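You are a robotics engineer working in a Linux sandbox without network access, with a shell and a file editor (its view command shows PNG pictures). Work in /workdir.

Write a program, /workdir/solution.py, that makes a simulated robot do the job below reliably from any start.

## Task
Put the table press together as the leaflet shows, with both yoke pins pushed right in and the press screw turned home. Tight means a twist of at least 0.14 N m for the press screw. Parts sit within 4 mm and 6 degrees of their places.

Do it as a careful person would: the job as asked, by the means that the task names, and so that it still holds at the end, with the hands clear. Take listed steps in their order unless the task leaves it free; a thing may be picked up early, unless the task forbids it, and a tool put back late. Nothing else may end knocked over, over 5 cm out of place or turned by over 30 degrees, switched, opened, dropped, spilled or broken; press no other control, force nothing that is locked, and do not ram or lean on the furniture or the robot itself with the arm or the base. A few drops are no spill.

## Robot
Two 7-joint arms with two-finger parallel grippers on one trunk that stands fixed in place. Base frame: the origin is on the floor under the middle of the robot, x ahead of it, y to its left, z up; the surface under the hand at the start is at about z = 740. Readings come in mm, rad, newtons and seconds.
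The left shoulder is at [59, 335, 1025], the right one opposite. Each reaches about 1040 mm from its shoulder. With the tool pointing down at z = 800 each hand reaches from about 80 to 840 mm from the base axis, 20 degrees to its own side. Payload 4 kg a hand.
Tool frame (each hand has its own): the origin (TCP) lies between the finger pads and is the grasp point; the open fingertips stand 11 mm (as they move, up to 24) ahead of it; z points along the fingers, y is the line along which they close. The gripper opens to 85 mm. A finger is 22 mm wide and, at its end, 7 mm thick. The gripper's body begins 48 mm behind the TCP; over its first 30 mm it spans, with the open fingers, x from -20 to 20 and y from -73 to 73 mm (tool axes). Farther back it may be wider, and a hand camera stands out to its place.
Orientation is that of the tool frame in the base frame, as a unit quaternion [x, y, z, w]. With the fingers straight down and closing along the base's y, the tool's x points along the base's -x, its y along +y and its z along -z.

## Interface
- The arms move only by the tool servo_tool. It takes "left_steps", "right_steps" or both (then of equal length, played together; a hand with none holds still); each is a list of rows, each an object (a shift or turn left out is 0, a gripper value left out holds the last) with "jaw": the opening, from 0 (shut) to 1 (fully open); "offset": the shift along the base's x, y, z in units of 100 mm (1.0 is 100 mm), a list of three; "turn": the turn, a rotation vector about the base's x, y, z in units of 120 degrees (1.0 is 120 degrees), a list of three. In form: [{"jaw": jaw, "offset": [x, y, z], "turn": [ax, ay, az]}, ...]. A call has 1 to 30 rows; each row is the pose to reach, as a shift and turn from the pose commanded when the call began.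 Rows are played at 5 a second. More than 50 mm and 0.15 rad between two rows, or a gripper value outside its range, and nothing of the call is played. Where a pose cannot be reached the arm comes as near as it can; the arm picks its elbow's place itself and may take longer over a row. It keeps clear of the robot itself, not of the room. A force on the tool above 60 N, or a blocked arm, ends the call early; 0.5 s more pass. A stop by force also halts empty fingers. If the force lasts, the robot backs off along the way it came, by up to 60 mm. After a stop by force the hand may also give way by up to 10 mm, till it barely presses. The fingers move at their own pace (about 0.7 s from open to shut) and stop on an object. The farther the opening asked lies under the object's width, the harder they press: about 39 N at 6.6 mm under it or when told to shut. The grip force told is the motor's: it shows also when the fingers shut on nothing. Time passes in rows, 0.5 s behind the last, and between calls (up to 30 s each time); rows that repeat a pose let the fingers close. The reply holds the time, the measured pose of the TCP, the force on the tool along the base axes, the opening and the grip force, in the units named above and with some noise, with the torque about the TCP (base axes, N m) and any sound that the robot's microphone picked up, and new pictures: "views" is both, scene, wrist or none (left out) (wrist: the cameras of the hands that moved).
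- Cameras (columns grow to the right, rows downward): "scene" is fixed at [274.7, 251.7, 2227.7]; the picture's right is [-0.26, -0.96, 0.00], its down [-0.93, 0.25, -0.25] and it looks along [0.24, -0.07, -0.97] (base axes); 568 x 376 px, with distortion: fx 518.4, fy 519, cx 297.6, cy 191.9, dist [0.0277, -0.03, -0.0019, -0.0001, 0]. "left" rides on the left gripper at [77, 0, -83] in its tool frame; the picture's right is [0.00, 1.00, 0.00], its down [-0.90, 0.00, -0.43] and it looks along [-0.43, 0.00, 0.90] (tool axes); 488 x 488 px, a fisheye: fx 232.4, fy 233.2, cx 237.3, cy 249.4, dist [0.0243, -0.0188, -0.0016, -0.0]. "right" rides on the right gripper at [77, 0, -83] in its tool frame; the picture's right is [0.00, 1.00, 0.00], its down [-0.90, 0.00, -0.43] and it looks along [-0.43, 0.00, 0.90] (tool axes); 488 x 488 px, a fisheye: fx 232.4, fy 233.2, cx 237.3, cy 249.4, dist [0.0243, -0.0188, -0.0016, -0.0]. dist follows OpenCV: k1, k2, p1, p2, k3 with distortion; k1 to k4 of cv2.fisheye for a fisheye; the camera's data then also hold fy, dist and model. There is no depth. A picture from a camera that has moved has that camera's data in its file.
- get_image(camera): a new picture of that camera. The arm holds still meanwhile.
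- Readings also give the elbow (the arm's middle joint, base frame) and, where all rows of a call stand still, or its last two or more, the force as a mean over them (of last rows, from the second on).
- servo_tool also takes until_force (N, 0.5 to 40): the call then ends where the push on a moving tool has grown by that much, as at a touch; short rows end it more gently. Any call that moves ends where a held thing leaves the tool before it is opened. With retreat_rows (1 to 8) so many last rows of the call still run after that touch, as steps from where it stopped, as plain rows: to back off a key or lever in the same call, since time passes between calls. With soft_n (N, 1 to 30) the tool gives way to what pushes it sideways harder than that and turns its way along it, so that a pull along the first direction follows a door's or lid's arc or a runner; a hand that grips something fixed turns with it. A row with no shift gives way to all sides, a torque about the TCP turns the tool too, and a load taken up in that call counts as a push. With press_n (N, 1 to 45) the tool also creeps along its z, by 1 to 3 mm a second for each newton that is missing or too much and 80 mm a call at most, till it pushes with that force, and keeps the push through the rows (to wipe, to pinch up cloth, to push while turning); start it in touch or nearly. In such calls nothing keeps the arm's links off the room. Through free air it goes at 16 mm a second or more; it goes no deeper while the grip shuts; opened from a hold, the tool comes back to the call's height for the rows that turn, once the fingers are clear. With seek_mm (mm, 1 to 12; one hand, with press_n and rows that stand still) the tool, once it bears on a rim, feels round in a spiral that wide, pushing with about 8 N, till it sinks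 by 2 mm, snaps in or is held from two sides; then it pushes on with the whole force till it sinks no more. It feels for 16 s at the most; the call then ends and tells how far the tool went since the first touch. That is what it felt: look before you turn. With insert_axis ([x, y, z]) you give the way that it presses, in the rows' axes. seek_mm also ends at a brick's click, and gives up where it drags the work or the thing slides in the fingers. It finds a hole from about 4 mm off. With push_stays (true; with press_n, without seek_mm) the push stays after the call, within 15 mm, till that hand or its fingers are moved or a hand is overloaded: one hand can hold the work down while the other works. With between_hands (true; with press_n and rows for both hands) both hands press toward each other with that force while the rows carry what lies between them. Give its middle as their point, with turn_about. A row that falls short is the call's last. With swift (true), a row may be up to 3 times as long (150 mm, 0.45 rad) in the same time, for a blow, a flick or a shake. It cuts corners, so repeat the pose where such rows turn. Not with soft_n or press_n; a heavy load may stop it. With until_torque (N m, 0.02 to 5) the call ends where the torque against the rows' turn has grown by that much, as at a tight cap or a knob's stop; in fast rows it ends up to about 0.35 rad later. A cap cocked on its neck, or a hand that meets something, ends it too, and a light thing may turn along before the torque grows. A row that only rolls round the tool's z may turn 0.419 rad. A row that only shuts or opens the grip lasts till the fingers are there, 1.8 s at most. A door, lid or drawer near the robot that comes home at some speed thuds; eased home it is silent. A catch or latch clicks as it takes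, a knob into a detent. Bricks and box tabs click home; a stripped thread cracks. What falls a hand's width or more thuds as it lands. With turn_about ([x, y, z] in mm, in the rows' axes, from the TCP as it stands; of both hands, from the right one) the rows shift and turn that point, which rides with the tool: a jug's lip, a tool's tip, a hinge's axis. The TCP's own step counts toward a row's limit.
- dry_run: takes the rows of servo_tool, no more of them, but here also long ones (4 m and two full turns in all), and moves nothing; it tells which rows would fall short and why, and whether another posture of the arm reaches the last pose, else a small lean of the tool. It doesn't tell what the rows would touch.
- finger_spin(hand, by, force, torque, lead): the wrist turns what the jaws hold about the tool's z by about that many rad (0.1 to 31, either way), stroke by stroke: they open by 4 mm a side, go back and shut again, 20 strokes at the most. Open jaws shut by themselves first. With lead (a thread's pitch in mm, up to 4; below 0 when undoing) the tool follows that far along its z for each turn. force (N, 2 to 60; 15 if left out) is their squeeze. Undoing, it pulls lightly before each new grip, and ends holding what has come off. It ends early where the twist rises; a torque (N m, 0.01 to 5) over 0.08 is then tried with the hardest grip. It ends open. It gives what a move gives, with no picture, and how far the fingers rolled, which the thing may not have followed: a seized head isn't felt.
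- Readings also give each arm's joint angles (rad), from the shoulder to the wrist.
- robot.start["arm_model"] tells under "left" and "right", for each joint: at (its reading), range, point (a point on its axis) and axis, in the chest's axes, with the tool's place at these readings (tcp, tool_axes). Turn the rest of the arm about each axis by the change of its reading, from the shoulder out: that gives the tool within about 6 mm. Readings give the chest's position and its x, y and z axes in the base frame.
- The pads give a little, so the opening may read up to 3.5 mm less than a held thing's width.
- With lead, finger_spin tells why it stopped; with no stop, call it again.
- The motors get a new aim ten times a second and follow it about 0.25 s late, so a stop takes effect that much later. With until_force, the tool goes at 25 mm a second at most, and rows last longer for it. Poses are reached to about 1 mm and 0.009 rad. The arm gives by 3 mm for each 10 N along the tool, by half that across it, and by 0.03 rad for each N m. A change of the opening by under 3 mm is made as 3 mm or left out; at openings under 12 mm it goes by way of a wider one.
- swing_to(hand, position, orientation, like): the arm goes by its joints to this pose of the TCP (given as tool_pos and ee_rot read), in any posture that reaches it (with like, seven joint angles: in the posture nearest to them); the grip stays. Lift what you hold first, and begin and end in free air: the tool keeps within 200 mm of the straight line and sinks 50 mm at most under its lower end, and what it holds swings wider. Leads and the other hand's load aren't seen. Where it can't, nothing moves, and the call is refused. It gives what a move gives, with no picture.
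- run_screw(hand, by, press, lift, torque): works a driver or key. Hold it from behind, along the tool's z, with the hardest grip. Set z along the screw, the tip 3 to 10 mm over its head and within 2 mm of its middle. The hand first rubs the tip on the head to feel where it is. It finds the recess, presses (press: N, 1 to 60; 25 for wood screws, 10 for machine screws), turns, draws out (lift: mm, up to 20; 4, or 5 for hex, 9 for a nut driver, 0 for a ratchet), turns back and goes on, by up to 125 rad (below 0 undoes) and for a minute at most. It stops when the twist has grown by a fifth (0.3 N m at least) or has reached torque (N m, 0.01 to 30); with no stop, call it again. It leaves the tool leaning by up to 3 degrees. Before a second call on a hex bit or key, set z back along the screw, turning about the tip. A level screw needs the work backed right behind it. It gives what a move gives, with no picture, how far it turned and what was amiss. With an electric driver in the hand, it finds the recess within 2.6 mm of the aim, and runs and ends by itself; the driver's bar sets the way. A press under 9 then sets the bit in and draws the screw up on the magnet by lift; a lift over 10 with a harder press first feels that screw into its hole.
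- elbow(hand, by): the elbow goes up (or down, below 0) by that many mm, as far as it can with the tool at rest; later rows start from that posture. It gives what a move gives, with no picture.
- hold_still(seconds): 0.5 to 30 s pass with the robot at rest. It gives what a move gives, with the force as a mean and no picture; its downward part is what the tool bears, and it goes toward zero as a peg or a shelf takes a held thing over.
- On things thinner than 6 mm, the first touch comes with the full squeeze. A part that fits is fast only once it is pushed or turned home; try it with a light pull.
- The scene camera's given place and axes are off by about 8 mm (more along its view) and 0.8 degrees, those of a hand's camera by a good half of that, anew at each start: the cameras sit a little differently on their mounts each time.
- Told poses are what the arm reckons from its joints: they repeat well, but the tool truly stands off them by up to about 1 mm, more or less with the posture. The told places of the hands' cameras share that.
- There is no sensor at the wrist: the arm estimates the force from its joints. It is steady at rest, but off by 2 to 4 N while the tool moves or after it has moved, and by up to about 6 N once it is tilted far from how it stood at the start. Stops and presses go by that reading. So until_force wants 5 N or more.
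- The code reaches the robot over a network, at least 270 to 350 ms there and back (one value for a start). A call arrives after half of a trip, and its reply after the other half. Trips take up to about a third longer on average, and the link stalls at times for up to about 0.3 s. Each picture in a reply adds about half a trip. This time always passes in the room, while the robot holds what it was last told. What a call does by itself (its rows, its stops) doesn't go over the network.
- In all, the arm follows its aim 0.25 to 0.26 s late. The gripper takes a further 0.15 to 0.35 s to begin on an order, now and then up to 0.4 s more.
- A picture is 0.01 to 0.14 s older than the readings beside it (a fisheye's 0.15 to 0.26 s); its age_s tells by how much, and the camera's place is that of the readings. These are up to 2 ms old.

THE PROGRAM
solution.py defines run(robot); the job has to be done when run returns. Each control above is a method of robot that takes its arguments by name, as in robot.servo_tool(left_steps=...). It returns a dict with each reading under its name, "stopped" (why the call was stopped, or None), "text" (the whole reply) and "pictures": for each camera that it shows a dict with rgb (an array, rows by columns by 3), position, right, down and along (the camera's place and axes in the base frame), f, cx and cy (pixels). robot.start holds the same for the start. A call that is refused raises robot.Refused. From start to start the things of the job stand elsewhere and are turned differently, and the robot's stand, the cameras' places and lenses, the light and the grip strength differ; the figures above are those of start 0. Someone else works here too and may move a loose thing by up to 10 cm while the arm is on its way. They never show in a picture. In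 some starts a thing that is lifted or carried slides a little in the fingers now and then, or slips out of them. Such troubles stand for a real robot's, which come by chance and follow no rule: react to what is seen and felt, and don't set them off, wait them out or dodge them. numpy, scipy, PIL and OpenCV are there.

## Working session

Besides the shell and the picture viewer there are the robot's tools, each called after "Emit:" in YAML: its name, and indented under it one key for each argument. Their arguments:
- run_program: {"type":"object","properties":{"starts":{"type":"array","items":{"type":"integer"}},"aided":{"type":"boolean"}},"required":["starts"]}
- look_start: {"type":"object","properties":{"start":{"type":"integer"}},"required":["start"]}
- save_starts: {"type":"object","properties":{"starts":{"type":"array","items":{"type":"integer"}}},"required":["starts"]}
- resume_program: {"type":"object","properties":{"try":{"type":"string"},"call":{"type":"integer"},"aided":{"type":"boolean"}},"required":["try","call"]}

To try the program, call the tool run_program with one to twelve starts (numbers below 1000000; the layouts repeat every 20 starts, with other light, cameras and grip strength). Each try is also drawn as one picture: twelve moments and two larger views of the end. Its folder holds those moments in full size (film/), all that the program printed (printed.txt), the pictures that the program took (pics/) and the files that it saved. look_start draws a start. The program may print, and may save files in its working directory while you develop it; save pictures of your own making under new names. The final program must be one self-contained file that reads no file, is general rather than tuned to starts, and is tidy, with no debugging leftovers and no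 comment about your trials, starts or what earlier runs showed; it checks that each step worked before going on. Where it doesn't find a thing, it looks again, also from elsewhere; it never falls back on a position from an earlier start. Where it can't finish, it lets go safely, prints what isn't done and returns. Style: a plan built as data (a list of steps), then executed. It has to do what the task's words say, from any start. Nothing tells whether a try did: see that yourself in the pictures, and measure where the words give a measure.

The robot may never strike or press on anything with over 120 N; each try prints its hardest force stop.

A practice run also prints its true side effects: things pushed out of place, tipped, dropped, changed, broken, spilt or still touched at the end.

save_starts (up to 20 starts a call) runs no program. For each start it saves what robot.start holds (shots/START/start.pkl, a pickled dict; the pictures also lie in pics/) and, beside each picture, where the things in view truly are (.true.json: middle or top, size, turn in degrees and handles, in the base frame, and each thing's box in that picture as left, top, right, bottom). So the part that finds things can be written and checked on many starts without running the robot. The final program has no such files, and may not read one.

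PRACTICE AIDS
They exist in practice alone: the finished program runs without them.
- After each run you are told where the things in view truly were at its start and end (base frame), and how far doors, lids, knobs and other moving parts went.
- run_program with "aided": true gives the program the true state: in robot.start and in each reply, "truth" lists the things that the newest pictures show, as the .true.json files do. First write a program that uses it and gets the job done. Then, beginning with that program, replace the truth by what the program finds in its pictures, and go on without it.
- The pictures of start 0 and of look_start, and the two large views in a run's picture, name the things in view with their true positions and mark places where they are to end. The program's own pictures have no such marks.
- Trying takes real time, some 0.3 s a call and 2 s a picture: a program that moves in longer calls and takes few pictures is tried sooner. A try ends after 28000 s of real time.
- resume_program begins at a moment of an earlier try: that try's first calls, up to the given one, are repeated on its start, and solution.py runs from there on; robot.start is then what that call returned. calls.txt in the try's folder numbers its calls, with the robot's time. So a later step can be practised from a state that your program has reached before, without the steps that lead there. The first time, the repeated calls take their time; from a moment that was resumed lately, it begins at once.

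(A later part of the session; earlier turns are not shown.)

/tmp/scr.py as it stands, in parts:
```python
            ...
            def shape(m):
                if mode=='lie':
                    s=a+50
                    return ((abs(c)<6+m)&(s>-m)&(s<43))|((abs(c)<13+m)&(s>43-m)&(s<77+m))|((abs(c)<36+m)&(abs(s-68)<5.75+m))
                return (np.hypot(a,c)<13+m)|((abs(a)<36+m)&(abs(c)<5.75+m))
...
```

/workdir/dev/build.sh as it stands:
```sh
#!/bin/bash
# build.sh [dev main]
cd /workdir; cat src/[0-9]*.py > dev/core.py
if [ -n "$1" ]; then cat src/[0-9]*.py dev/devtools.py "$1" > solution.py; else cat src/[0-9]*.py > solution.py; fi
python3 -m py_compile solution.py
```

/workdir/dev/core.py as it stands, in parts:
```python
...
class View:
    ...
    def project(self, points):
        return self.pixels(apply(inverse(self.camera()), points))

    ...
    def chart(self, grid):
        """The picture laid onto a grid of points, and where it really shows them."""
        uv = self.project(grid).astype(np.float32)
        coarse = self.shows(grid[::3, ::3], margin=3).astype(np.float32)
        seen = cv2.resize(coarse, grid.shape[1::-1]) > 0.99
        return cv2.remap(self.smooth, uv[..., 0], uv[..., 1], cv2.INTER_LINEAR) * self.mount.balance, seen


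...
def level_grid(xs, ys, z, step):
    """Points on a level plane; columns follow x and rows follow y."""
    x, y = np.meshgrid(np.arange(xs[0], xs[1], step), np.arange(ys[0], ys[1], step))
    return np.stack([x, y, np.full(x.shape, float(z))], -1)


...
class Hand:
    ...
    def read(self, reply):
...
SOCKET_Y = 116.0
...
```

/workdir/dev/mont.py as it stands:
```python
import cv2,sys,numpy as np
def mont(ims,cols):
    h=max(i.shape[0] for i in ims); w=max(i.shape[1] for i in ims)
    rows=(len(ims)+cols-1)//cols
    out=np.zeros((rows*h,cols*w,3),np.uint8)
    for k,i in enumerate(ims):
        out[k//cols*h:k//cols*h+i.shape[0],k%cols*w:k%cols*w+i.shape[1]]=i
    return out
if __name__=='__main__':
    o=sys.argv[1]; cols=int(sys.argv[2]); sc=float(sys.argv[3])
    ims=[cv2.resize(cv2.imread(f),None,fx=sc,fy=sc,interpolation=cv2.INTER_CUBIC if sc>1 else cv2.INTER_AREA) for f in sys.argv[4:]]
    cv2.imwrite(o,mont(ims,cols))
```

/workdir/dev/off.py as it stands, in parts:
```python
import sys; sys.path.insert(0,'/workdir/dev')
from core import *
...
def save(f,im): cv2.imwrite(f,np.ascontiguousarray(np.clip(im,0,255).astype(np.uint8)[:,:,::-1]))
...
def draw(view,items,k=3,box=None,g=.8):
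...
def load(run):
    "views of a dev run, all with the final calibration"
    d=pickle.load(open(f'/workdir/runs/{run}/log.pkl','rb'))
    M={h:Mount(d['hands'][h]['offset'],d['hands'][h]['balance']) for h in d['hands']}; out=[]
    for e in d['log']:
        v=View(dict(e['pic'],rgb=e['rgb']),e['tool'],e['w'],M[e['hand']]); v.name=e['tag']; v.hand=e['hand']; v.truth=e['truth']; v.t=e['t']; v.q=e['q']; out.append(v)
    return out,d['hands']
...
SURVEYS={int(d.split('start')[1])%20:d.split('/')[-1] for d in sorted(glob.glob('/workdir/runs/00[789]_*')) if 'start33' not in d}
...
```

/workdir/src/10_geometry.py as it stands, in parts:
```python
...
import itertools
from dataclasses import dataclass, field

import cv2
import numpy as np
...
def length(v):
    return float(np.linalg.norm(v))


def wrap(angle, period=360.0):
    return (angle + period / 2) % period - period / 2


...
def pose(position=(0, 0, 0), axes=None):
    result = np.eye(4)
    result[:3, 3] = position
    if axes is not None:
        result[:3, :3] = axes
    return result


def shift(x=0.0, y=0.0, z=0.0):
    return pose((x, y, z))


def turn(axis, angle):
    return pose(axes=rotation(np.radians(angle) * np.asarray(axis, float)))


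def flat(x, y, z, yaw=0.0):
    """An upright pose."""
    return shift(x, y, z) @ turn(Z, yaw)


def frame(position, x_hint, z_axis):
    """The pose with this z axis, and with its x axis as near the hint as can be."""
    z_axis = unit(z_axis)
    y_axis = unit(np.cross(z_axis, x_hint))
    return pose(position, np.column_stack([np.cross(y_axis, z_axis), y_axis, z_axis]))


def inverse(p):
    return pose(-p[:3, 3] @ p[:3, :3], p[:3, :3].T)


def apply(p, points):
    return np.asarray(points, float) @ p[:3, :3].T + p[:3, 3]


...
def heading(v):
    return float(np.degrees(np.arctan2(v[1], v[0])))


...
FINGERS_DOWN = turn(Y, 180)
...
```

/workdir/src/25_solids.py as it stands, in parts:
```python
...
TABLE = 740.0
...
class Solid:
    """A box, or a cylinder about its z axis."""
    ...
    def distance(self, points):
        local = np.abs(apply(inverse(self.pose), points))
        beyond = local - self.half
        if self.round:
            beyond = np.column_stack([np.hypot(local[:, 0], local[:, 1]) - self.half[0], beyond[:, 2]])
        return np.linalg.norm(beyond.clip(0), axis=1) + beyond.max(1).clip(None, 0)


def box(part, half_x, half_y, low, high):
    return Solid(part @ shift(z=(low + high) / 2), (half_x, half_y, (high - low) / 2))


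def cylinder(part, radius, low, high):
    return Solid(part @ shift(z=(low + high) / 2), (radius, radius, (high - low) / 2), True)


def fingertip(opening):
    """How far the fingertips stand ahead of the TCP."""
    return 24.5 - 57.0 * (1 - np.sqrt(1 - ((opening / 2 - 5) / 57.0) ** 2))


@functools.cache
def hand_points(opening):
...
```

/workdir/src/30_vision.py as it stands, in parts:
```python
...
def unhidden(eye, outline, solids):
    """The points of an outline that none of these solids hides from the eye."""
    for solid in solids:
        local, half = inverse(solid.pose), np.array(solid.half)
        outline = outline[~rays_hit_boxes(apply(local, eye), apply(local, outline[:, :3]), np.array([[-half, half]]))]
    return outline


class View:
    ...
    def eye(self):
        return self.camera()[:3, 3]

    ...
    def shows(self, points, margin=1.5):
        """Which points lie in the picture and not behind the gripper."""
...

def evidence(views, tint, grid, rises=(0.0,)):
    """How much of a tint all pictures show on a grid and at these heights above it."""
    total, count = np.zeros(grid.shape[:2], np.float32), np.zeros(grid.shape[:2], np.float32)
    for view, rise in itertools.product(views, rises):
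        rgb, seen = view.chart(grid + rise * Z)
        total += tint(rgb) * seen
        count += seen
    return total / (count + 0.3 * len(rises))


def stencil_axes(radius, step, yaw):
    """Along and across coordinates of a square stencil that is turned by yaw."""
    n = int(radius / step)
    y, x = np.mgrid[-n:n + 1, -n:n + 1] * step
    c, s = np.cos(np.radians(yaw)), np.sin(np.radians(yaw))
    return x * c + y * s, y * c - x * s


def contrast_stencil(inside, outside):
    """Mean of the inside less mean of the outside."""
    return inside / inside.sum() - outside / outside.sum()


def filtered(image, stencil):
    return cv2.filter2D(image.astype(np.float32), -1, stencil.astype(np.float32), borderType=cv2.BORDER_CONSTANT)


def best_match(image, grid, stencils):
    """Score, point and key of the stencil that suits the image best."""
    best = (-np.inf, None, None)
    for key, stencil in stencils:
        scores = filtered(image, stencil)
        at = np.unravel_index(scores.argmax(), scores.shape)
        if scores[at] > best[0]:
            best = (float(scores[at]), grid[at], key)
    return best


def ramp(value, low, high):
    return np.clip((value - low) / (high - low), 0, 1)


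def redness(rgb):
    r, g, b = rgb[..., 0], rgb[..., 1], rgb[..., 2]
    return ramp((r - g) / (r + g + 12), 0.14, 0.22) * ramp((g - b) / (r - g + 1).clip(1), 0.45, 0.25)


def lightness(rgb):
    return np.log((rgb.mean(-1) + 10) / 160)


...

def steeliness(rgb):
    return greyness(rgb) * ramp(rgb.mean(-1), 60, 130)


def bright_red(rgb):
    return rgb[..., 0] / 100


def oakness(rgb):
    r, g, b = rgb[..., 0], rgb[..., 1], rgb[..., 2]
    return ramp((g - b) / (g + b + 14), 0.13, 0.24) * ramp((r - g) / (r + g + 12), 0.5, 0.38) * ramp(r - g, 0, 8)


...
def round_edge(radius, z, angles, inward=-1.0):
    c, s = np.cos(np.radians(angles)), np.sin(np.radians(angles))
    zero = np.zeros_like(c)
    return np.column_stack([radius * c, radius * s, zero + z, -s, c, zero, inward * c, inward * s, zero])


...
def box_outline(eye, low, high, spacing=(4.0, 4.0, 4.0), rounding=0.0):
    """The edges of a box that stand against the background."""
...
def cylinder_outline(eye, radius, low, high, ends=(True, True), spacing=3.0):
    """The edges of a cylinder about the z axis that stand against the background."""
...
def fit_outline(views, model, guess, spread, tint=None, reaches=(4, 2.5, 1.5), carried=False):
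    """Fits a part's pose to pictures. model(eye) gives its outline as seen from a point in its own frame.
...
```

View /workdir/v/a.png

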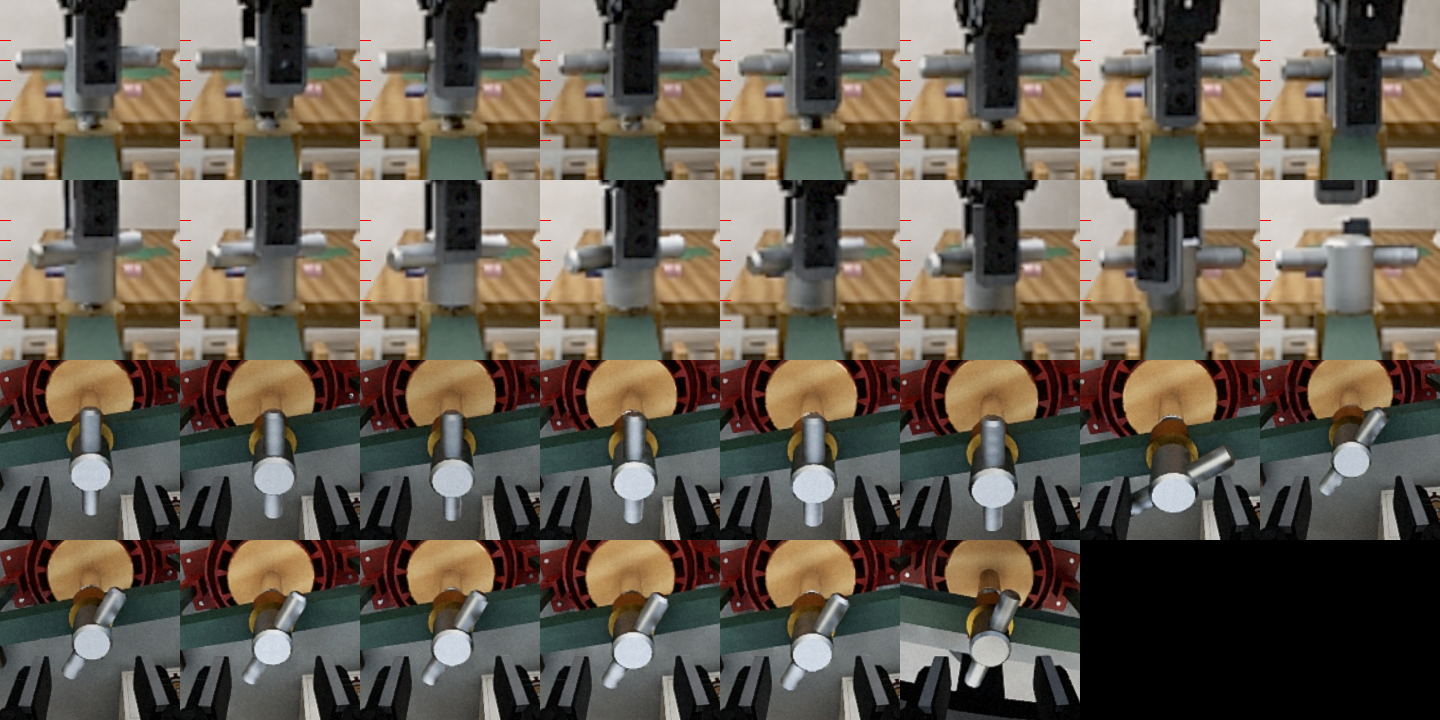

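```bash
cd /workdir; cat > /tmp/s.py <<'E'
import sys; sys.path.insert(0,'/workdir/dev')
from off import *
ims=[]
for L in sorted(SURVEYS):
    vs,H=load(SURVEYS[L]); rv=[v for v in vs if v.name=='survey']
    b=H['right']['base'][:3,3]
    g=level_grid((200,1100),(-600,900),742,4.0); best=0;W=0
    for v in rv:
        rgb,seen=v.chart(g); w=seen/(np.linalg.norm(g-v.eye,axis=-1)/400)**30
        best=best+rgb*w[...,None]; W=W+w
    im=best/(W[...,None]+1e-30)
    im=(255*(im.clip(0)/255)**.8).clip(0,255).astype(np.uint8)[::-1].copy(); cv2.putText(im,f"{L}",(4,16),0,.5,(255,255,0),2); ims.append(im)
save('v/a.png',mont(ims,7))
E
python3 /tmp/s.py
```

```text
(no output)
```

View /workdir/v/a.png

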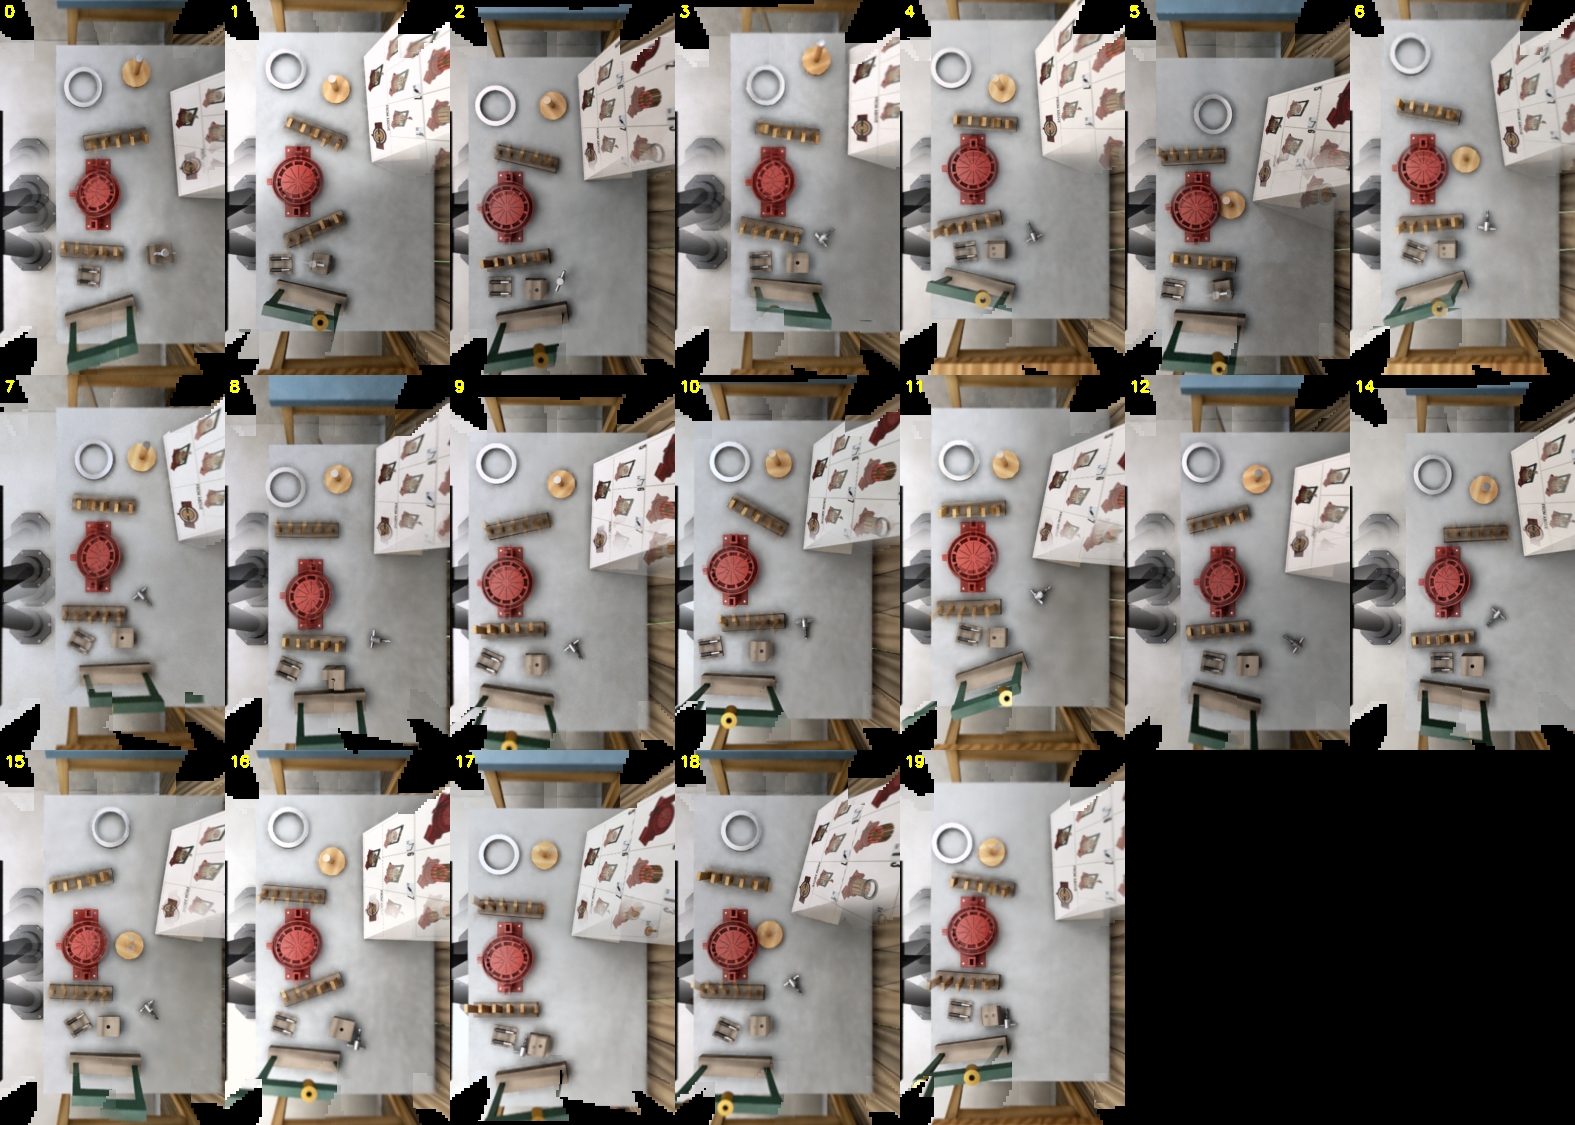

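```bash
cd /workdir; cat > /tmp/s.py <<'E'
import sys; sys.path.insert(0,'/workdir/dev')
from off import *
vs,H=load('016_start25'); v7=load('017_start25')[0]
ims=[]
for v in (vs[4],vs[7],v7[-1]):
    x,z=np.meshgrid(np.arange(440,535,.25),np.arange(1075,920,-.25)); g=np.stack([x,np.full(x.shape,70.5),z],-1)
    uv=v.project(g).astype(np.float32); im=cv2.remap(v.rgb,uv[...,0],uv[...,1],cv2.INTER_CUBIC); im=(255*(im.clip(0)/255)**.6).clip(0,255).astype(np.uint8)
    for zz in range(930,1075,10): cv2.line(im,(0,(1075-zz)*4),(30,(1075-zz)*4),(255,0,0),1); cv2.putText(im,str(zz),(30,(1075-zz)*4+4),0,.35,(255,0,0))
    ims.append(im)
print(vs[3].tool[:3,3])
save('v/a.png',np.hstack(ims))
E
python3 /tmp/s.py
```

```text
[ 488.2   70.7 1062. ]
```

View /workdir/v/a.png

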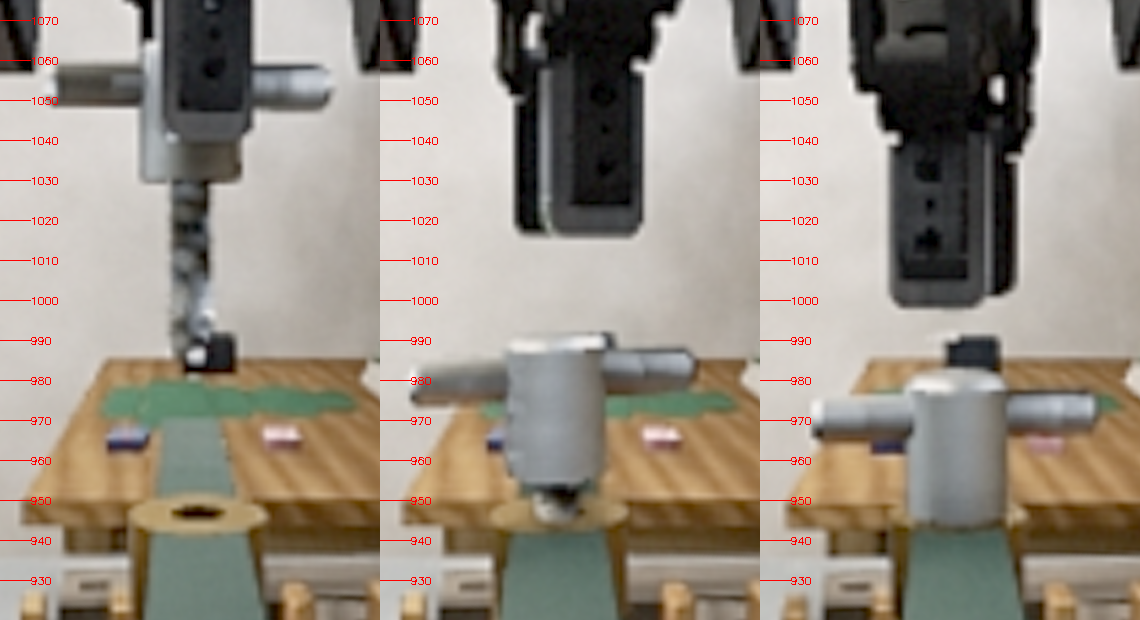

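```bash
cd /workdir; python3 - <<'E'
s=open('src/30_vision.py').read()
old=s[s.index('def evidence('):s.index('def stencil_axes')]
new='''def evidence(views, tint, grid, rises=(0.0,)):
    """How much of a tint all pictures show on a grid and at these heights above it."""
    total, count = 0.0, 0.0
    for view, rise in itertools.product(views, rises):
        rgb, seen = view.chart(grid + rise * Z)
        total, count = total + tint(rgb) * seen, count + seen
    return total / (count + 0.3 * len(rises))


'''
s=s.replace(old,new)
old=s[s.index('def best_match('):s.index('def ramp(')]
new='''def peaks(layers, grid, count=1, apart=30.0):
    """Score, point and key of the best places in score maps, which come as pairs of key and map."""
    best, which, keys = np.full(grid.shape[:2], -np.inf), np.zeros(grid.shape[:2], int), []
    for key, scores in layers:
        which[scores > best] = len(keys)
        best = np.maximum(best, scores)
        keys.append(key)
    found = []
    for _ in range(count):
        at = np.unravel_index(best.argmax(), best.shape)
        found.append((float(best[at]), grid[at], keys[which[at]]))
        best[np.linalg.norm(grid - grid[at], axis=-1) < apart] = -np.inf
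    return found


def best_match(image, grid, stencils):
    """Score, point and key of the stencil that suits the image best."""
    return peaks(((key, filtered(image, stencil)) for key, stencil in stencils), grid)[0]


'''
s=s.replace(old,new)
old=s[s.index('def steeliness('):s.index('def bright_red')]
new='''def woodiness(rgb):
    return ramp((rgb[..., 0] - rgb[..., 2]) / (rgb.max(-1) + 30), 0.04, 0.15)


def grain(rgb):
    """A chart's edges as complex numbers: their strength, and twice the direction across them."""
    light = lightness(rgb).astype(np.float32)
    slope = (cv2.Sobel(light, -1, 1, 0) + 1j * cv2.Sobel(light, -1, 0, 1)) / 8
    return ramp(np.abs(slope), 0.012, 0.07) * np.exp(2j * np.angle(slope))


'''
s=s.replace(old,new)
open('src/30_vision.py','w').write(s)
E
cat > src/60_parts.py <<'E'


# ---------------------------------------------------------------- the loose parts

HERE = np.eye(4)


@dataclass
class Hold:
    """A way to grip a part: the tool's pose in the part's frame."""
    tool: np.ndarray
    width: float
    cost: float
    play: float = 7.0           # room on each side between the open fingers and the part

    @property
    def opening(self):
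        return self.width + 2 * self.play


def holds(site, width, tilts, reaches, cost=0.0, play=7.0):
    """Holds at a site whose z is the way in and whose y is the closing line; the fingertips reach so far past it."""
    return [Hold(site @ turn(Y, tilt) @ shift(z=reach - fingertip(width)), width,
                 cost + 0.3 * abs(tilt) + 2 * (reaches[0] - reach), play) for tilt in tilts for reach in reaches]


@dataclass(eq=False)
class Kind:
    """All that is known of one kind of part, in its own frame."""
    name: str
    outline: Callable           # its edges as seen from an eye
    tint: Callable              # how much a colour is the part's own
    solids: list
    find: Callable              # the parts that pictures show in an area of the table
    alike: list = field(default_factory=lambda: [HERE])     # the turns that leave it as it was
    holds: list = field(default_factory=list)

    def solids_at(self, p):
        return [solid.moved(p) for solid in self.solids]

    @functools.cached_property
    def points(self):
        return np.vstack([solid.points() for solid in self.solids])


@dataclass(eq=False)
class Part:
    """A part where it was last seen, with the fixture that holds it there."""
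    kind: Kind
    pose: np.ndarray
    fixture: list = field(default_factory=list)

    @property
    def solids(self):
        return self.kind.solids_at(self.pose)

    @property
    def middle(self):
        return apply(self.pose, self.kind.points.mean(0))


def spins(step):
    return [turn(Z, angle) for angle in range(0, 360, step)]


def on_table(p):
    """The upright pose on the table under this one."""
    return flat(p[0, 3], p[1, 3], TABLE, heading(p[:3, 0]))


# ---- staves: the frame lies on the top, x along the width

STAVE_WIDTH, STAVE_THICK, STAVE_LENGTH = 26.0, 11.0, 100.0
RACK_PITCH, RACK_HEIGHT, RACK_STAVE_TOP = 42.0, 30.0, TABLE + 106.0
RACK_PLACES = [shift(y=RACK_PITCH * (k - 2.5)) for k in range(6)]


def stave_outline(eye):
    corner = np.array([STAVE_WIDTH / 2, STAVE_THICK / 2, 0])
    edges = box_outline(eye, -corner - STAVE_LENGTH * Z, corner, (3, 1, 7), rounding=2.0)
    return edges[edges[:, 2] > -72]


def find_staves(views, area):
    """The staves that stand in racks."""
    grid = level_grid(*area, RACK_STAVE_TOP, 2.5)
    oak = evidence(views, oakness, grid, (-4, -25, -50))

    def layers():
        for yaw in range(0, 180, 3):
            across, along = np.abs(stencil_axes(135, 2.5, yaw))
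            stave = (np.abs(wrap(along - RACK_PITCH / 2, RACK_PITCH)) < 5.5) & (across < 13) & (along < 120)
            yield yaw, filtered(oak, contrast_stencil(stave, (along < 130) & (across < 26) & ~stave))

    def stands_at(p):
        return evidence(views, oakness, apply(p, level_grid((-9, 10), (-3, 4), 0, 3.0)), (-4, -25, -50)).mean() > 0.5

    staves = []
    for _, point, yaw in peaks(layers(), grid, 3, 150):
        places = [place for place in RACK_PLACES if stands_at(flat(*point, yaw) @ place)]
        if places:
            rack = fit_outline(views, lambda eye: np.vstack([moved(p, stave_outline(eye - p[:3, 3])) for p in places]),
                               flat(*point, yaw), (4, 4, 0, 0, 0, 3), oakness)
            if rack.share > 0.25:
                staves += [Part(STAVE, rack.pose @ p, [box(on_table(rack.pose @ p), 25, 26, 0, RACK_HEIGHT)])
                           for p in places]
    return staves


STAVE = Kind("stave", stave_outline, oakness, [box(HERE, STAVE_WIDTH / 2, STAVE_THICK / 2, -STAVE_LENGTH, 0)],
             find_staves, spins(180),
             holds(shift(z=-12) @ FINGERS_DOWN, STAVE_THICK, range(-20, 31, 10), (14,)) +
             holds(shift(z=-12) @ turn(Z, 90) @ FINGERS_DOWN, STAVE_WIDTH, range(-20, 31, 10), (14,), 200))


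# ---- the hoop: the frame lies on its top

HOOP_INNER, HOOP_OUTER, HOOP_HEIGHT = 59.0, 78.0, 19.0
HOOP_MIDDLE = (HOOP_INNER + HOOP_OUTER) / 2


def hoop_outline(eye):
    return np.vstack([round_edge(HOOP_INNER, 0, np.arange(0, 360, 4), inward=1.0),
                      cylinder_outline(eye, HOOP_OUTER, -HOOP_HEIGHT, 0, spacing=6.0)])


def find_hoop(views, area):
    """The hoop, by the step from its shaded inside to its rim all round."""
    grid = level_grid(*area, TABLE + HOOP_HEIGHT, 2.5)
    light, grey = evidence(views, lightness, grid), evidence(views, greyness, grid)
    along, across = stencil_axes(80, 2.5, 0)
    radius, sector = np.hypot(along, across), np.degrees(np.arctan2(across, along)) // 45 % 8
    rim, shade = (radius > 61) & (radius < 72), (radius > 49) & (radius < 57)
    steps = np.sort([filtered(light, contrast_stencil(rim & (sector == k), shade & (sector == k))) for k in range(8)], 0)
    score, point, _ = peaks([(0, steps[1:4].mean(0) * filtered(grey, rim / rim.sum()) ** 2)], grid)[0]
    fit = fit_outline(views, hoop_outline, pose(point), (4, 4, 0, 0, 0, 0))
    return [Part(HOOP, fit.pose)] if score > 0.1 and fit.share > 0.5 else []


HOOP = Kind("hoop", hoop_outline, None,
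            [box(spin @ shift(y=HOOP_MIDDLE), 17, 9.5, -HOOP_HEIGHT, 0) for spin in spins(30)], find_hoop, spins(30),
            holds(shift(0, HOOP_MIDDLE, -8) @ FINGERS_DOWN, HOOP_OUTER - HOOP_INNER, (0, -10, 10, -20, 20), (1, -1), play=8.5) +
            holds(shift(0, -HOOP_MIDDLE, -8) @ FINGERS_DOWN, HOOP_OUTER - HOOP_INNER, (0, -10, 10, -20, 20), (1, -1), play=8.5))


# ---- the pressing plate: the frame lies on its underside

PLATE_RADIUS, PLATE_THICK, POST_RADIUS, PLATE_HEIGHT = 55.0, 11.0, 11.5, 93.0


def plate_outline(eye):
    return np.vstack([cylinder_outline(eye, PLATE_RADIUS, 0, PLATE_THICK, spacing=5.0),
                      round_edge(POST_RADIUS - 0.5, PLATE_HEIGHT, np.arange(0, 360, 10))])


def find_plate(views, area):
    grid = level_grid(*area, TABLE + PLATE_THICK, 2.5)
    radius = np.hypot(*stencil_axes(75, 2.5, 0))
    disc = contrast_stencil((radius > 25) & (radius < 53), (radius > 60) & (radius < 75))
    score, point, _ = best_match(evidence(views, oakness, grid), grid, [(0, disc)])
    fit = fit_outline(views, plate_outline, pose(point - PLATE_THICK * Z), (4, 4, 0, 0, 0, 0))
    return [Part(PLATE, fit.pose)] if score > 0.2 and fit.share > 0.4 else []


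PLATE = Kind("pressing plate", plate_outline, None,
             [cylinder(HERE, PLATE_RADIUS, 0, PLATE_THICK), cylinder(HERE, POST_RADIUS, 0, PLATE_HEIGHT)], find_plate,
             spins(15), holds(shift(z=PLATE_HEIGHT - 12) @ FINGERS_DOWN, 2 * POST_RADIUS, range(-20, 41, 10), (14,), play=9))


# ---- the yoke: the frame lies on its nut, y along the bar

BAR_HALF, BAR_SIDE, NUT_RADIUS, NUT_BORE = 126.0, 22.0, 17.0, 6.8
LEG_HALF, YOKE_HEIGHT, YOKE_STAND_TOP = (6.0, 10.0), 177.0, TABLE + 182.5


def yoke_outline(eye):
    half = BAR_SIDE / 2
    bar = box_outline(eye, (-half, -BAR_HALF, -BAR_SIDE), (half, BAR_HALF, 0), (1.5, 6, 3))
    rim = round_edge(NUT_RADIUS, 0, np.arange(0, 360, 6), inward=1.0)
    edges = [bar[np.abs(bar[:, 1]) > NUT_RADIUS + 4], rim[np.abs(rim[:, 0]) < half - 2]]
    for side in (1, -1):
        middle = side * SOCKET_Y * Y
        leg = box_outline(eye, middle - (*LEG_HALF, YOKE_HEIGHT), middle + (*LEG_HALF, -BAR_SIDE), (1, 1.5, 6))
        leg = leg[(leg[:, 2] > 35 - YOKE_HEIGHT) & (leg[:, 2] < -BAR_SIDE - 1)]
        edges.append(unhidden(eye, leg, [box(HERE, half + 1, BAR_HALF + 1, -BAR_SIDE, 1)]))
    return np.vstack(edges)


def find_yoke(views, area):
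    grid = level_grid(*area, YOKE_STAND_TOP, 2.5)
    stencils = []
    for yaw in range(0, 180, 2):
        across, along = np.abs(stencil_axes(150, 2.5, yaw))
        bar = (across < 11) & (along > NUT_RADIUS) & (along < BAR_HALF)
        stencils.append((yaw, contrast_stencil(bar, (across < 24) & (along < BAR_HALF + 20) & ~bar)))
    score, point, yaw = best_match(evidence(views, greenness, grid, (-2, -18)), grid, stencils)
    fit = fit_outline(views, yoke_outline, flat(*point, yaw), (4, 4, 1, 0.3, 1, 2), greenness)
    return [Part(YOKE, fit.pose, [box(on_table(fit.pose), 30, 142, 0, 30)])] if score > 0.15 and fit.share > 0.4 else []


YOKE = Kind("yoke", yoke_outline, greenness,
            [box(HERE, BAR_SIDE / 2, BAR_HALF, -BAR_SIDE, 0)] +
            [box(shift(y=side * SOCKET_Y), *LEG_HALF, -YOKE_HEIGHT, 0) for side in (1, -1)], find_yoke, spins(180),
            holds(shift(z=-11) @ turn(Z, 90) @ FINGERS_DOWN, BAR_SIDE, range(-10, 46, 5), (13,), play=13))


# ---- the pins: the frame lies where handle and shaft meet, z toward the tip

HANDLE_RADIUS, HANDLE_LENGTH, PIN_RADIUS, PIN_LENGTH = 8.0, 40.0, 4.0, 32.0
TRAY_HEIGHT, PIN_IN_TRAY = 12.0, TABLE + 18.0
PIN_HANDLE = cylinder(HERE, HANDLE_RADIUS, -HANDLE_LENGTH, 0)


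def pin_outline(eye):
    handle = cylinder_outline(eye, HANDLE_RADIUS, -HANDLE_LENGTH, 0, spacing=2.0)
    shaft = cylinder_outline(eye, PIN_RADIUS, 0, PIN_LENGTH, (False, True), spacing=2.0)
    return np.vstack([handle[(handle[:, 2] < -0.1) | (eye[2] < 0)], unhidden(eye, shaft, [PIN_HANDLE])])


def find_pins(views, area):
    """The pins in their tray, by their black handles and the shafts that stand out from what is beside them."""
    grid = level_grid(*area, PIN_IN_TRAY + 2, 2.0)
    black, light, wood = (evidence(views, tint, grid) for tint in (blackness, lightness, woodiness))

    def layers():
        for yaw in range(0, 360, 6):
            along, across = stencil_axes(52, 2.0, yaw)
            across = np.abs(across)
            handle = (across < 7) & (along > -39) & (along < -1)
            around = (across < 15) & (along > -47) & (along < 8) & ((across > 9) | (along < -41) | (along > 1))
            ahead = (along > 6) & (along < 30)
            shaft = contrast_stencil(ahead & (across < 3), ahead & (across > 7) & (across < 12))
            standing_out = np.abs(filtered(light, shaft)) + np.abs(filtered(wood, shaft))
            yield yaw, filtered(black, contrast_stencil(handle, around)) * (0.4 + 0.6 * ramp(standing_out, 0, 0.6))

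    pins = []
    for score, point, yaw in peaks(layers(), grid, 4, 36):
        guess = frame((*point[:2], PIN_IN_TRAY), Z, turn(Z, yaw)[:3, 0])
        fit = fit_outline(views, pin_outline, guess, (0, 3, 3, 5, 0, 0))
        tray = box(flat(*fit.pose[:2, 3], TABLE, heading(fit.pose[:3, 2])) @ shift(x=-4), 45, 22, 0, TRAY_HEIGHT)
        print("pin", round(score, 2), round(fit.share, 2), fit.pose[:2, 3].round(), round(heading(fit.pose[:3, 2])))  # DEV
        if score > 0.25 and fit.share > 0.4:
            pins.append(Part(PIN, fit.pose, [tray]))
    return pins


PIN = Kind("pin", pin_outline, None, [PIN_HANDLE, cylinder(HERE, PIN_RADIUS, 0, PIN_LENGTH)], find_pins, spins(5),
           holds(frame((0, 0, -22), -Z, -X), 2 * HANDLE_RADIUS, range(-25, 11, 5), (4.5, 3, 1.5, 0), play=6))


# ---- the press screw: the frame lies on its tip, z toward its head and x along its tommy bar

SHAFT_RADIUS, SHAFT_LENGTH, HUB_RADIUS, SCREW_LENGTH = 5.5, 45.5, 13.0, 79.5
TOMMY_RADIUS, TOMMY_HALF, TOMMY_HEIGHT = 5.5, 35.0, 69.0
TOMMY = shift(z=TOMMY_HEIGHT) @ turn(Y, 90)
SCREW_SOLIDS = [cylinder(HERE, SHAFT_RADIUS, 0, SHAFT_LENGTH), cylinder(HERE, HUB_RADIUS, SHAFT_LENGTH, SCREW_LENGTH),
                cylinder(TOMMY, TOMMY_RADIUS, -TOMMY_HALF, TOMMY_HALF)]
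BLOCK_HALF, BLOCK_HEIGHT = 35.0, 50.0


def screw_outline(eye):
    _, hub, tommy = SCREW_SOLIDS
    arms = moved(TOMMY, cylinder_outline(apply(inverse(TOMMY), eye), TOMMY_RADIUS, -TOMMY_HALF, TOMMY_HALF, spacing=2.0))
    arms = unhidden(eye, arms, [hub])
    if eye[2] > SCREW_LENGTH + length(eye[:2]):
        return np.vstack([arms, round_edge(HUB_RADIUS - 1.5, SCREW_LENGTH, np.arange(0, 360, 9))])
    shaft = cylinder_outline(eye, SHAFT_RADIUS, 0, SHAFT_LENGTH, (True, False), 2.0)
    head = cylinder_outline(eye, HUB_RADIUS, SHAFT_LENGTH, SCREW_LENGTH, spacing=2.0)
    return np.vstack([arms, unhidden(eye, shaft, [hub, tommy]), unhidden(eye, head, [tommy])])


def screw_layers(views, grid, yaws, patches):
    """Score maps for a set of patches, each a mask and whether its streaks run along the screw or across it."""
    edges = evidence(views, grain, grid)
    for yaw in yaws:
        along, across = stencil_axes(56, 1.5, yaw)
        lengthwise = -(edges * np.exp(-2j * np.radians(yaw))).real
        scores = [filtered(sign * lengthwise, mask / mask.sum()).clip(0) for mask, sign in patches(along, across)]
        yield yaw, np.prod(np.array(scores) + 0.03, 0) ** (1 / len(scores))


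def find_screw(views, area):
    """The screw, lying or upright, by the streaks of light along its chrome parts."""
    def lying(along, across):
        along = along + SHAFT_LENGTH
        return [((np.abs(across) < 8) & (along > 2) & (along < SHAFT_LENGTH - 3), 1),
                ((np.abs(across) < 15) & (along > SHAFT_LENGTH + 2) & (along < SCREW_LENGTH - 2), 1),
                *[((np.abs(across - side * 25) < 9) & (np.abs(along - TOMMY_HEIGHT) < 8), -1) for side in (1, -1)]]

    def upright(along, across):
        return [*[((np.abs(along - side * 24) < 9) & (np.abs(across) < 7), 1) for side in (1, -1)],
                *[((np.abs(across - side * 12) < 3) & (np.abs(along) < 6), 1) for side in (1, -1)],
                *[((np.abs(along - side * 35) < 3) & (np.abs(across) < 4), -1) for side in (1, -1)]]

    fits = []
    incline = np.degrees(np.arctan2(HUB_RADIUS - SHAFT_RADIUS, SHAFT_LENGTH))
    grid = level_grid(*area, TABLE + HUB_RADIUS, 1.5)
    for score, point, yaw in peaks(screw_layers(views, grid, range(0, 360, 6), lying), grid, 3):
        guess = flat(*point, yaw + 90) @ turn(X, 90 - incline) @ shift(z=-SHAFT_LENGTH)
        fits.append((score, fit_outline(views, screw_outline, guess, (3, 0.3, 3, 0.3, 4, 4))))
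    grid = level_grid(*area, TABLE + 73, 1.5)
    for score, point, yaw in peaks(screw_layers(views, grid, range(0, 180, 6), upright), grid, 3):
        guess = flat(*point[:2], TABLE + 2, yaw)
        fits.append((score, fit_outline(views, screw_outline, guess, (3, 3, 3, 0, 0, 4))))
    fits.sort(key=lambda found: -found[0] * found[1].share)  # DEV
    print("screw", *[f"{s:.2f}/{f.share:.2f} {f.pose[:3, 3].round()}{'U' if f.pose[2, 2] > .9 else ''}" for s, f in fits[:3]])  # DEV
    score, fit = max(fits, key=lambda found: found[0] * found[1].share)
    return [Part(SCREW, fit.pose)] if score * fit.share > 0.08 else []


SCREW = Kind("press screw", screw_outline, None, SCREW_SOLIDS, find_screw, spins(180))


def block_outline(eye):
    return box_outline(eye, (-BLOCK_HALF, -BLOCK_HALF, 0), (BLOCK_HALF, BLOCK_HALF, BLOCK_HEIGHT))


def find_block(views, area):
    """The wooden block that the screw may stand in."""
    grid = level_grid(*area, TABLE + BLOCK_HEIGHT, 2.5)
    wood = evidence(views, lambda rgb: woodiness(rgb) * (1 - oakness(rgb)) * (1 - redness(rgb)), grid, (0, -25))

    def layers():
        for yaw in range(0, 90, 5):
            reach = np.abs(stencil_axes(70, 2.5, yaw)).max(0)
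            yield yaw, filtered(wood, contrast_stencil((reach > 15) & (reach < 34), (reach > 37) & (reach < 47)))

    fits = [fit_outline(views, block_outline, flat(*point[:2], TABLE, yaw), (4, 4, 0, 0, 0, 4), woodiness)
            for _, point, yaw in peaks(layers(), grid, 3, 60)]
    print("block", *[f"{f.share:.2f} {f.pose[:2, 3].round()}" for f in fits])  # DEV
    fit = max(fits, key=lambda found: found.share)
    return [Part(BLOCK, fit.pose)] if fit.share > 0.4 else []


BLOCK = Kind("block", block_outline, woodiness, [box(HERE, BLOCK_HALF, BLOCK_HALF, 0, BLOCK_HEIGHT)], find_block)
E
python3 - <<'E'
s=open('/workdir/src/10_geometry.py').read()
s=s.replace("from dataclasses import dataclass, field\n","from dataclasses import dataclass, field\nfrom typing import Callable\n")
open('/workdir/src/10_geometry.py','w').write(s)
s=open('/workdir/src/25_solids.py').read()
s=s.replace('''beyond.max(1).clip(None, 0)

''','''beyond.max(1).clip(None, 0)

    def moved(self, p):
        return Solid(p @ self.pose, self.half, self.round)

    def points(self):
        """Points on its edges."""
        if self.round:
            ring = self.half[0] * np.array([(np.cos(a), np.sin(a)) for a in np.radians(np.arange(0, 360, 20))])
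        else:
            corners = np.array([(1, 1), (1, -1), (-1, -1), (-1, 1), (1, 1)]) * self.half[:2]
            ring = np.vstack([np.linspace(a, b, int(length(b - a) / 15) + 1, endpoint=False)
                              for a, b in zip(corners, corners[1:])])
        heights = np.linspace(-self.half[2], self.half[2], int(self.half[2] / 8) + 2)
        return apply(self.pose, [(*xy, z) for xy in ring for z in heights])

''')
open('/workdir/src/25_solids.py','w').write(s)
E
dev/build.sh; cat > /tmp/s.py <<'E'
import sys; sys.path.insert(0,'/workdir/dev')
from off import *
ims=[]
for L in sorted(SURVEYS):
    vs,H=load(SURVEYS[L]); rv=[v for v in vs if v.name=='survey' and v.hand=='right']
    b=H['right']['base'][:3,3]; A=((b[0]-150,b[0]+390),(b[1]-590,b[1]-40))
    print('--',L); t=time.time()
    P=find_pins(rv,A); t1=time.time(); S=find_screw(rv,A); t2=time.time(); B=find_block(rv,A)
    if L==0: print(t1-t,t2-t1,time.time()-t2)
    c=S[0].middle if S else b
    v=min([v for v in rv if v.shows(c)],key=lambda v:length(v.eye-c))
    if S: ims.append(draw(v,[(S[0].pose,lambda e:screw_outline(e)[::3])],k=3,box=76))
save('v/a.png',mont(ims,7))
E
python3 /tmp/s.py | tr '\n' ' ' | sed 's/--/\n/g'
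```

```text
 0 pin 0.69 0.64 [ 558. -227.] -5 pin 0.66 0.62 [ 562. -184.] -5 pin 0.56 0.24 [ 607. -467.] -177 pin 0.55 0.26 [ 648. -466.] 1 screw 0.31/0.33 [ 901. -440.  739.]U 0.29/0.33 [602.  53. 737.]U 0.24/0.39 [ 517. -233.  746.] block 0.34 [ 813. -118.] 0.15 [ 699. -307.] 0.16 [ 628. -107.] 1.3864288330078125 4.530337810516357 0.2466449737548828 
 1 pin 0.73 0.75 [ 428. -137.] 3 pin 0.68 0.73 [ 425. -180.] 4 pin 0.42 0.36 [561. 122.] 179 pin 0.41 0.24 [ 766. -411.] 172 screw 0.32/0.58 [ 583. -152.  743.]U 0.32/0.46 [ 455. -181.  745.] 0.29/0.49 [467. 107. 740.]U block 0.55 [ 589. -153.] 0.11 [500. -45.] 0.15 [ 648. -285.] 
 2 pin 0.69 0.72 [ 402. -270.] 2 pin 0.56 0.7 [ 406. -228.] -3 pin 0.49 0.5 [ 801. -517.] 5 pin 0.49 0.55 [ 760. -515.] 174 screw 0.34/0.71 [ 652. -209.  738.]U 0.32/0.50 [ 435. -229.  746.] 0.32/0.45 [429.   4. 739.]U block 0.54 [ 535. -249.] 0.20 [ 634. -333.] 0.13 [ 574. -123.] 
 3 pin 0.69 0.58 [ 545. -126.] 1 pin 0.66 0.58 [ 546. -171.] 0 pin 0.48 0.42 [579.  19.] 173 pin 0.39 0.5 [626.  10.] -15 screw 0.39/0.53 [832. -18. 746.] 0.35/0.36 [618.  95. 745.] 0.32/0.39 [612. 102. 745.]U block 0.44 [ 694. -151.] 0.13 [516.  -9.] 0.30 [ 534. -249.] 
 4 pin 0.74 0.74 [464. -87.] 6 pin 0.68 0.71 [ 470. -131.] 7 pin 0.55 0.3 [ 378. -220.] 19 pin 0.41 0.67 [722. -31.] -70 screw 0.51/0.54 [710.  11. 746.] 0.30/0.56 [467. 156. 742.]U 0.39/0.37 [503. 152. 743.]U block 0.64 [ 594. -100.] 0.12 [544.  14.] 0.15 [ 619. -251.] 
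 5 pin 0.69 0.56 [ 399. -238.] -10 pin 0.63 0.61 [ 391. -281.] -10 pin 0.61 0.47 [ 506. -510.] 171 pin 0.61 0.46 [ 547. -515.] -3 screw 0.36/0.64 [ 591. -250.  744.]U 0.32/0.43 [466.   9. 741.]U 0.38/0.30 [ 844. -480.  743.]U block 0.22 [ 439. -356.] 0.10 [ 544. -146.] 0.14 [ 639. -371.] 
 6 pin 0.8 0.69 [ 454. -134.] -19 pin 0.76 0.76 [470. -93.] -19 pin 0.33 0.41 [746.  11.] -85 pin 0.33 0.57 [ 416. -121.] 160 screw 0.46/0.54 [748.  54. 745.] 0.34/0.62 [467. 157. 742.]U 0.35/0.39 [488. 129. 742.]U block 0.62 [ 594. -100.] 0.16 [503.   2.] 0.14 [585.   6.] 
 7 pin 0.51 0.67 [ 516. -190.] -28 pin 0.47 0.73 [ 536. -151.] -29 pin 0.36 0.49 [754.  14.] 49 pin 0.35 0.45 [656. 103.] 66 screw 0.48/0.55 [802. -27. 745.] 0.36/0.44 [601. 103. 739.]U 0.33/0.39 [568. 105. 742.]U block 0.44 [ 694. -151.] 0.22 [ 551. -284.] 0.16 [550. -50.] 
 8 pin 0.67 0.78 [ 450. -300.] -22 pin 0.6 0.74 [ 467. -259.] -21 pin 0.53 0.34 [ 496. -446.] -102 pin 0.46 0.45 [ 607. -344.] 1 screw 0.46/0.66 [ 855. -167.  746.] 0.34/0.45 [523. -42. 738.]U 0.34/0.38 [ 609. -288.  745.]U block 0.22 [ 646. -286.] 0.25 [ 513. -387.] 0.09 [ 492. -163.] 
 9 pin 0.67 0.65 [ 350. -270.] -26 pin 0.66 0.68 [ 372. -232.] -25 pin 0.56 0.36 [ 385. -517.] 1 pin 0.45 0.37 [ 583. -440.] 109 screw 0.47/0.49 [ 725. -236.  746.] 0.43/0.39 [ 331. -102.  746.] 0.39/0.40 [466. -89. 745.] block 0.51 [ 537. -251.] 0.10 [ 561. -113.] 0.21 [ 374. -232.] 
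 10 pin 0.6 0.71 [ 346. -169.] 10 pin 0.53 0.76 [ 353. -212.] 11 pin 0.45 0.27 [ 400. -434.] -5 pin 0.44 0.34 [513.  70.] 179 screw 0.49/0.57 [ 724. -155.  745.] 0.32/0.54 [419.  56. 741.]U 0.33/0.51 [ 376. -209.  741.]U block 0.63 [ 535. -201.] 0.14 [493. -88.] 0.14 [614. -82.] 
 11 pin 0.77 0.6 [ 471. -162.] -11 pin 0.71 0.62 [ 482. -119.] -11 pin 0.36 0.31 [842. 123.] 3 pin 0.34 0.28 [ 429. -413.] -167 screw 0.43/0.58 [800.  51. 745.] 0.34/0.48 [504. 102. 740.]U 0.36/0.40 [506. 102. 746.] block 0.50 [ 595. -151.] 0.09 [461. -33.] 0.15 [539. -33.] 
 12 pin 0.65 0.8 [ 559. -230.] -8 pin 0.61 0.73 [ 551. -273.] -6 pin 0.55 0.43 [ 588. -512.] -3 pin 0.55 0.3 [ 548. -517.] 176 screw 0.56/0.54 [ 829. -142.  745.] 0.33/0.49 [602.   5. 737.]U 0.41/0.36 [ 907. -479.  744.]U block 0.54 [ 694. -247.] 0.26 [ 500. -353.] 0.16 [ 631. -111.] 
 14 pin 0.67 0.74 [ 572. -274.] 1 pin 0.57 0.76 [ 571. -230.] 2 pin 0.52 0.49 [ 763. -515.] 1 pin 0.48 0.44 [ 718. -515.] 177 screw 0.54/0.55 [ 746. -106.  745.] 0.54/0.38 [ 908. -485.  744.]U 0.38/0.34 [ 875. -485.  746.]U block 0.54 [ 694. -249.] 0.25 [ 510. -345.] 0.14 [ 552. -150.] 
 15 pin 0.76 0.75 [ 529. -213.] 29 pin 0.67 0.75 [ 504. -174.] 33 pin 0.5 0.37 [ 775. -459.] 6 pin 0.45 0.45 [ 732. -464.] -175 screw 0.39/0.69 [ 826. -179.  746.] 0.32/0.51 [564.  55. 737.]U 0.35/0.45 [518.  56. 739.]U block 0.53 [ 643. -199.] 0.18 [458. -64.] 0.18 [543. -67.] 
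 16 pin 0.71 0.68 [ 433. -222.] -18 pin 0.63 0.79 [ 447. -180.] -18 pin 0.32 0.24 [ 597. -435.] 7 pin 0.3 0.55 [ 395. -209.] 162 screw 0.40/0.54 [ 741. -215.  745.] 0.32/0.45 [501.  52. 737.]U 0.32/0.43 [467.  56. 739.]U block 0.57 [ 674. -208.] 0.10 [607. -40.] 0.15 [ 624. -325.] 
 17 pin 0.59 0.63 [ 415. -268.] -11 pin 0.54 0.61 [ 424. -226.] -11 pin 0.48 0.48 [ 393. -461.] -115 pin 0.45 0.34 [ 640. -435.] 75 screw 0.32/0.44 [452.   2. 739.]U 0.33/0.44 [ 518. -254.  742.]U 0.33/0.40 [ 300. -172.  745.] block 0.08 [ 531. -132.] 0.40 [ 560. -272.] 0.08 [ 430. -400.] 
 18 pin 0.69 0.7 [ 401. -245.] -23 pin 0.68 0.71 [ 418. -204.] -23 pin 0.49 0.47 [449. -31.] 180 pin 0.44 0.44 [489. -31.] 0 screw 0.44/0.57 [705. -80. 745.] 0.29/0.57 [417.  58. 737.]U 0.31/0.51 [452.  54. 739.]U block 0.61 [ 535. -199.] 0.12 [535. -66.] 0.15 [ 548. -336.] 
 19 pin 0.72 0.65 [ 440. -165.] -10 pin 0.69 0.72 [ 448. -121.] -8 pin 0.38 0.56 [ 622. -178.] -80 pin 0.38 0.35 [558. 102.] -145 screw 0.39/0.43 [ 626. -133.  746.] 0.36/0.33 [ 559. -242.  746.] 0.35/0.34 [505. 101. 746.] block 0.70 [ 558. -163.] 0.16 [451. -24.] 0.16 [536. -30.] 
```

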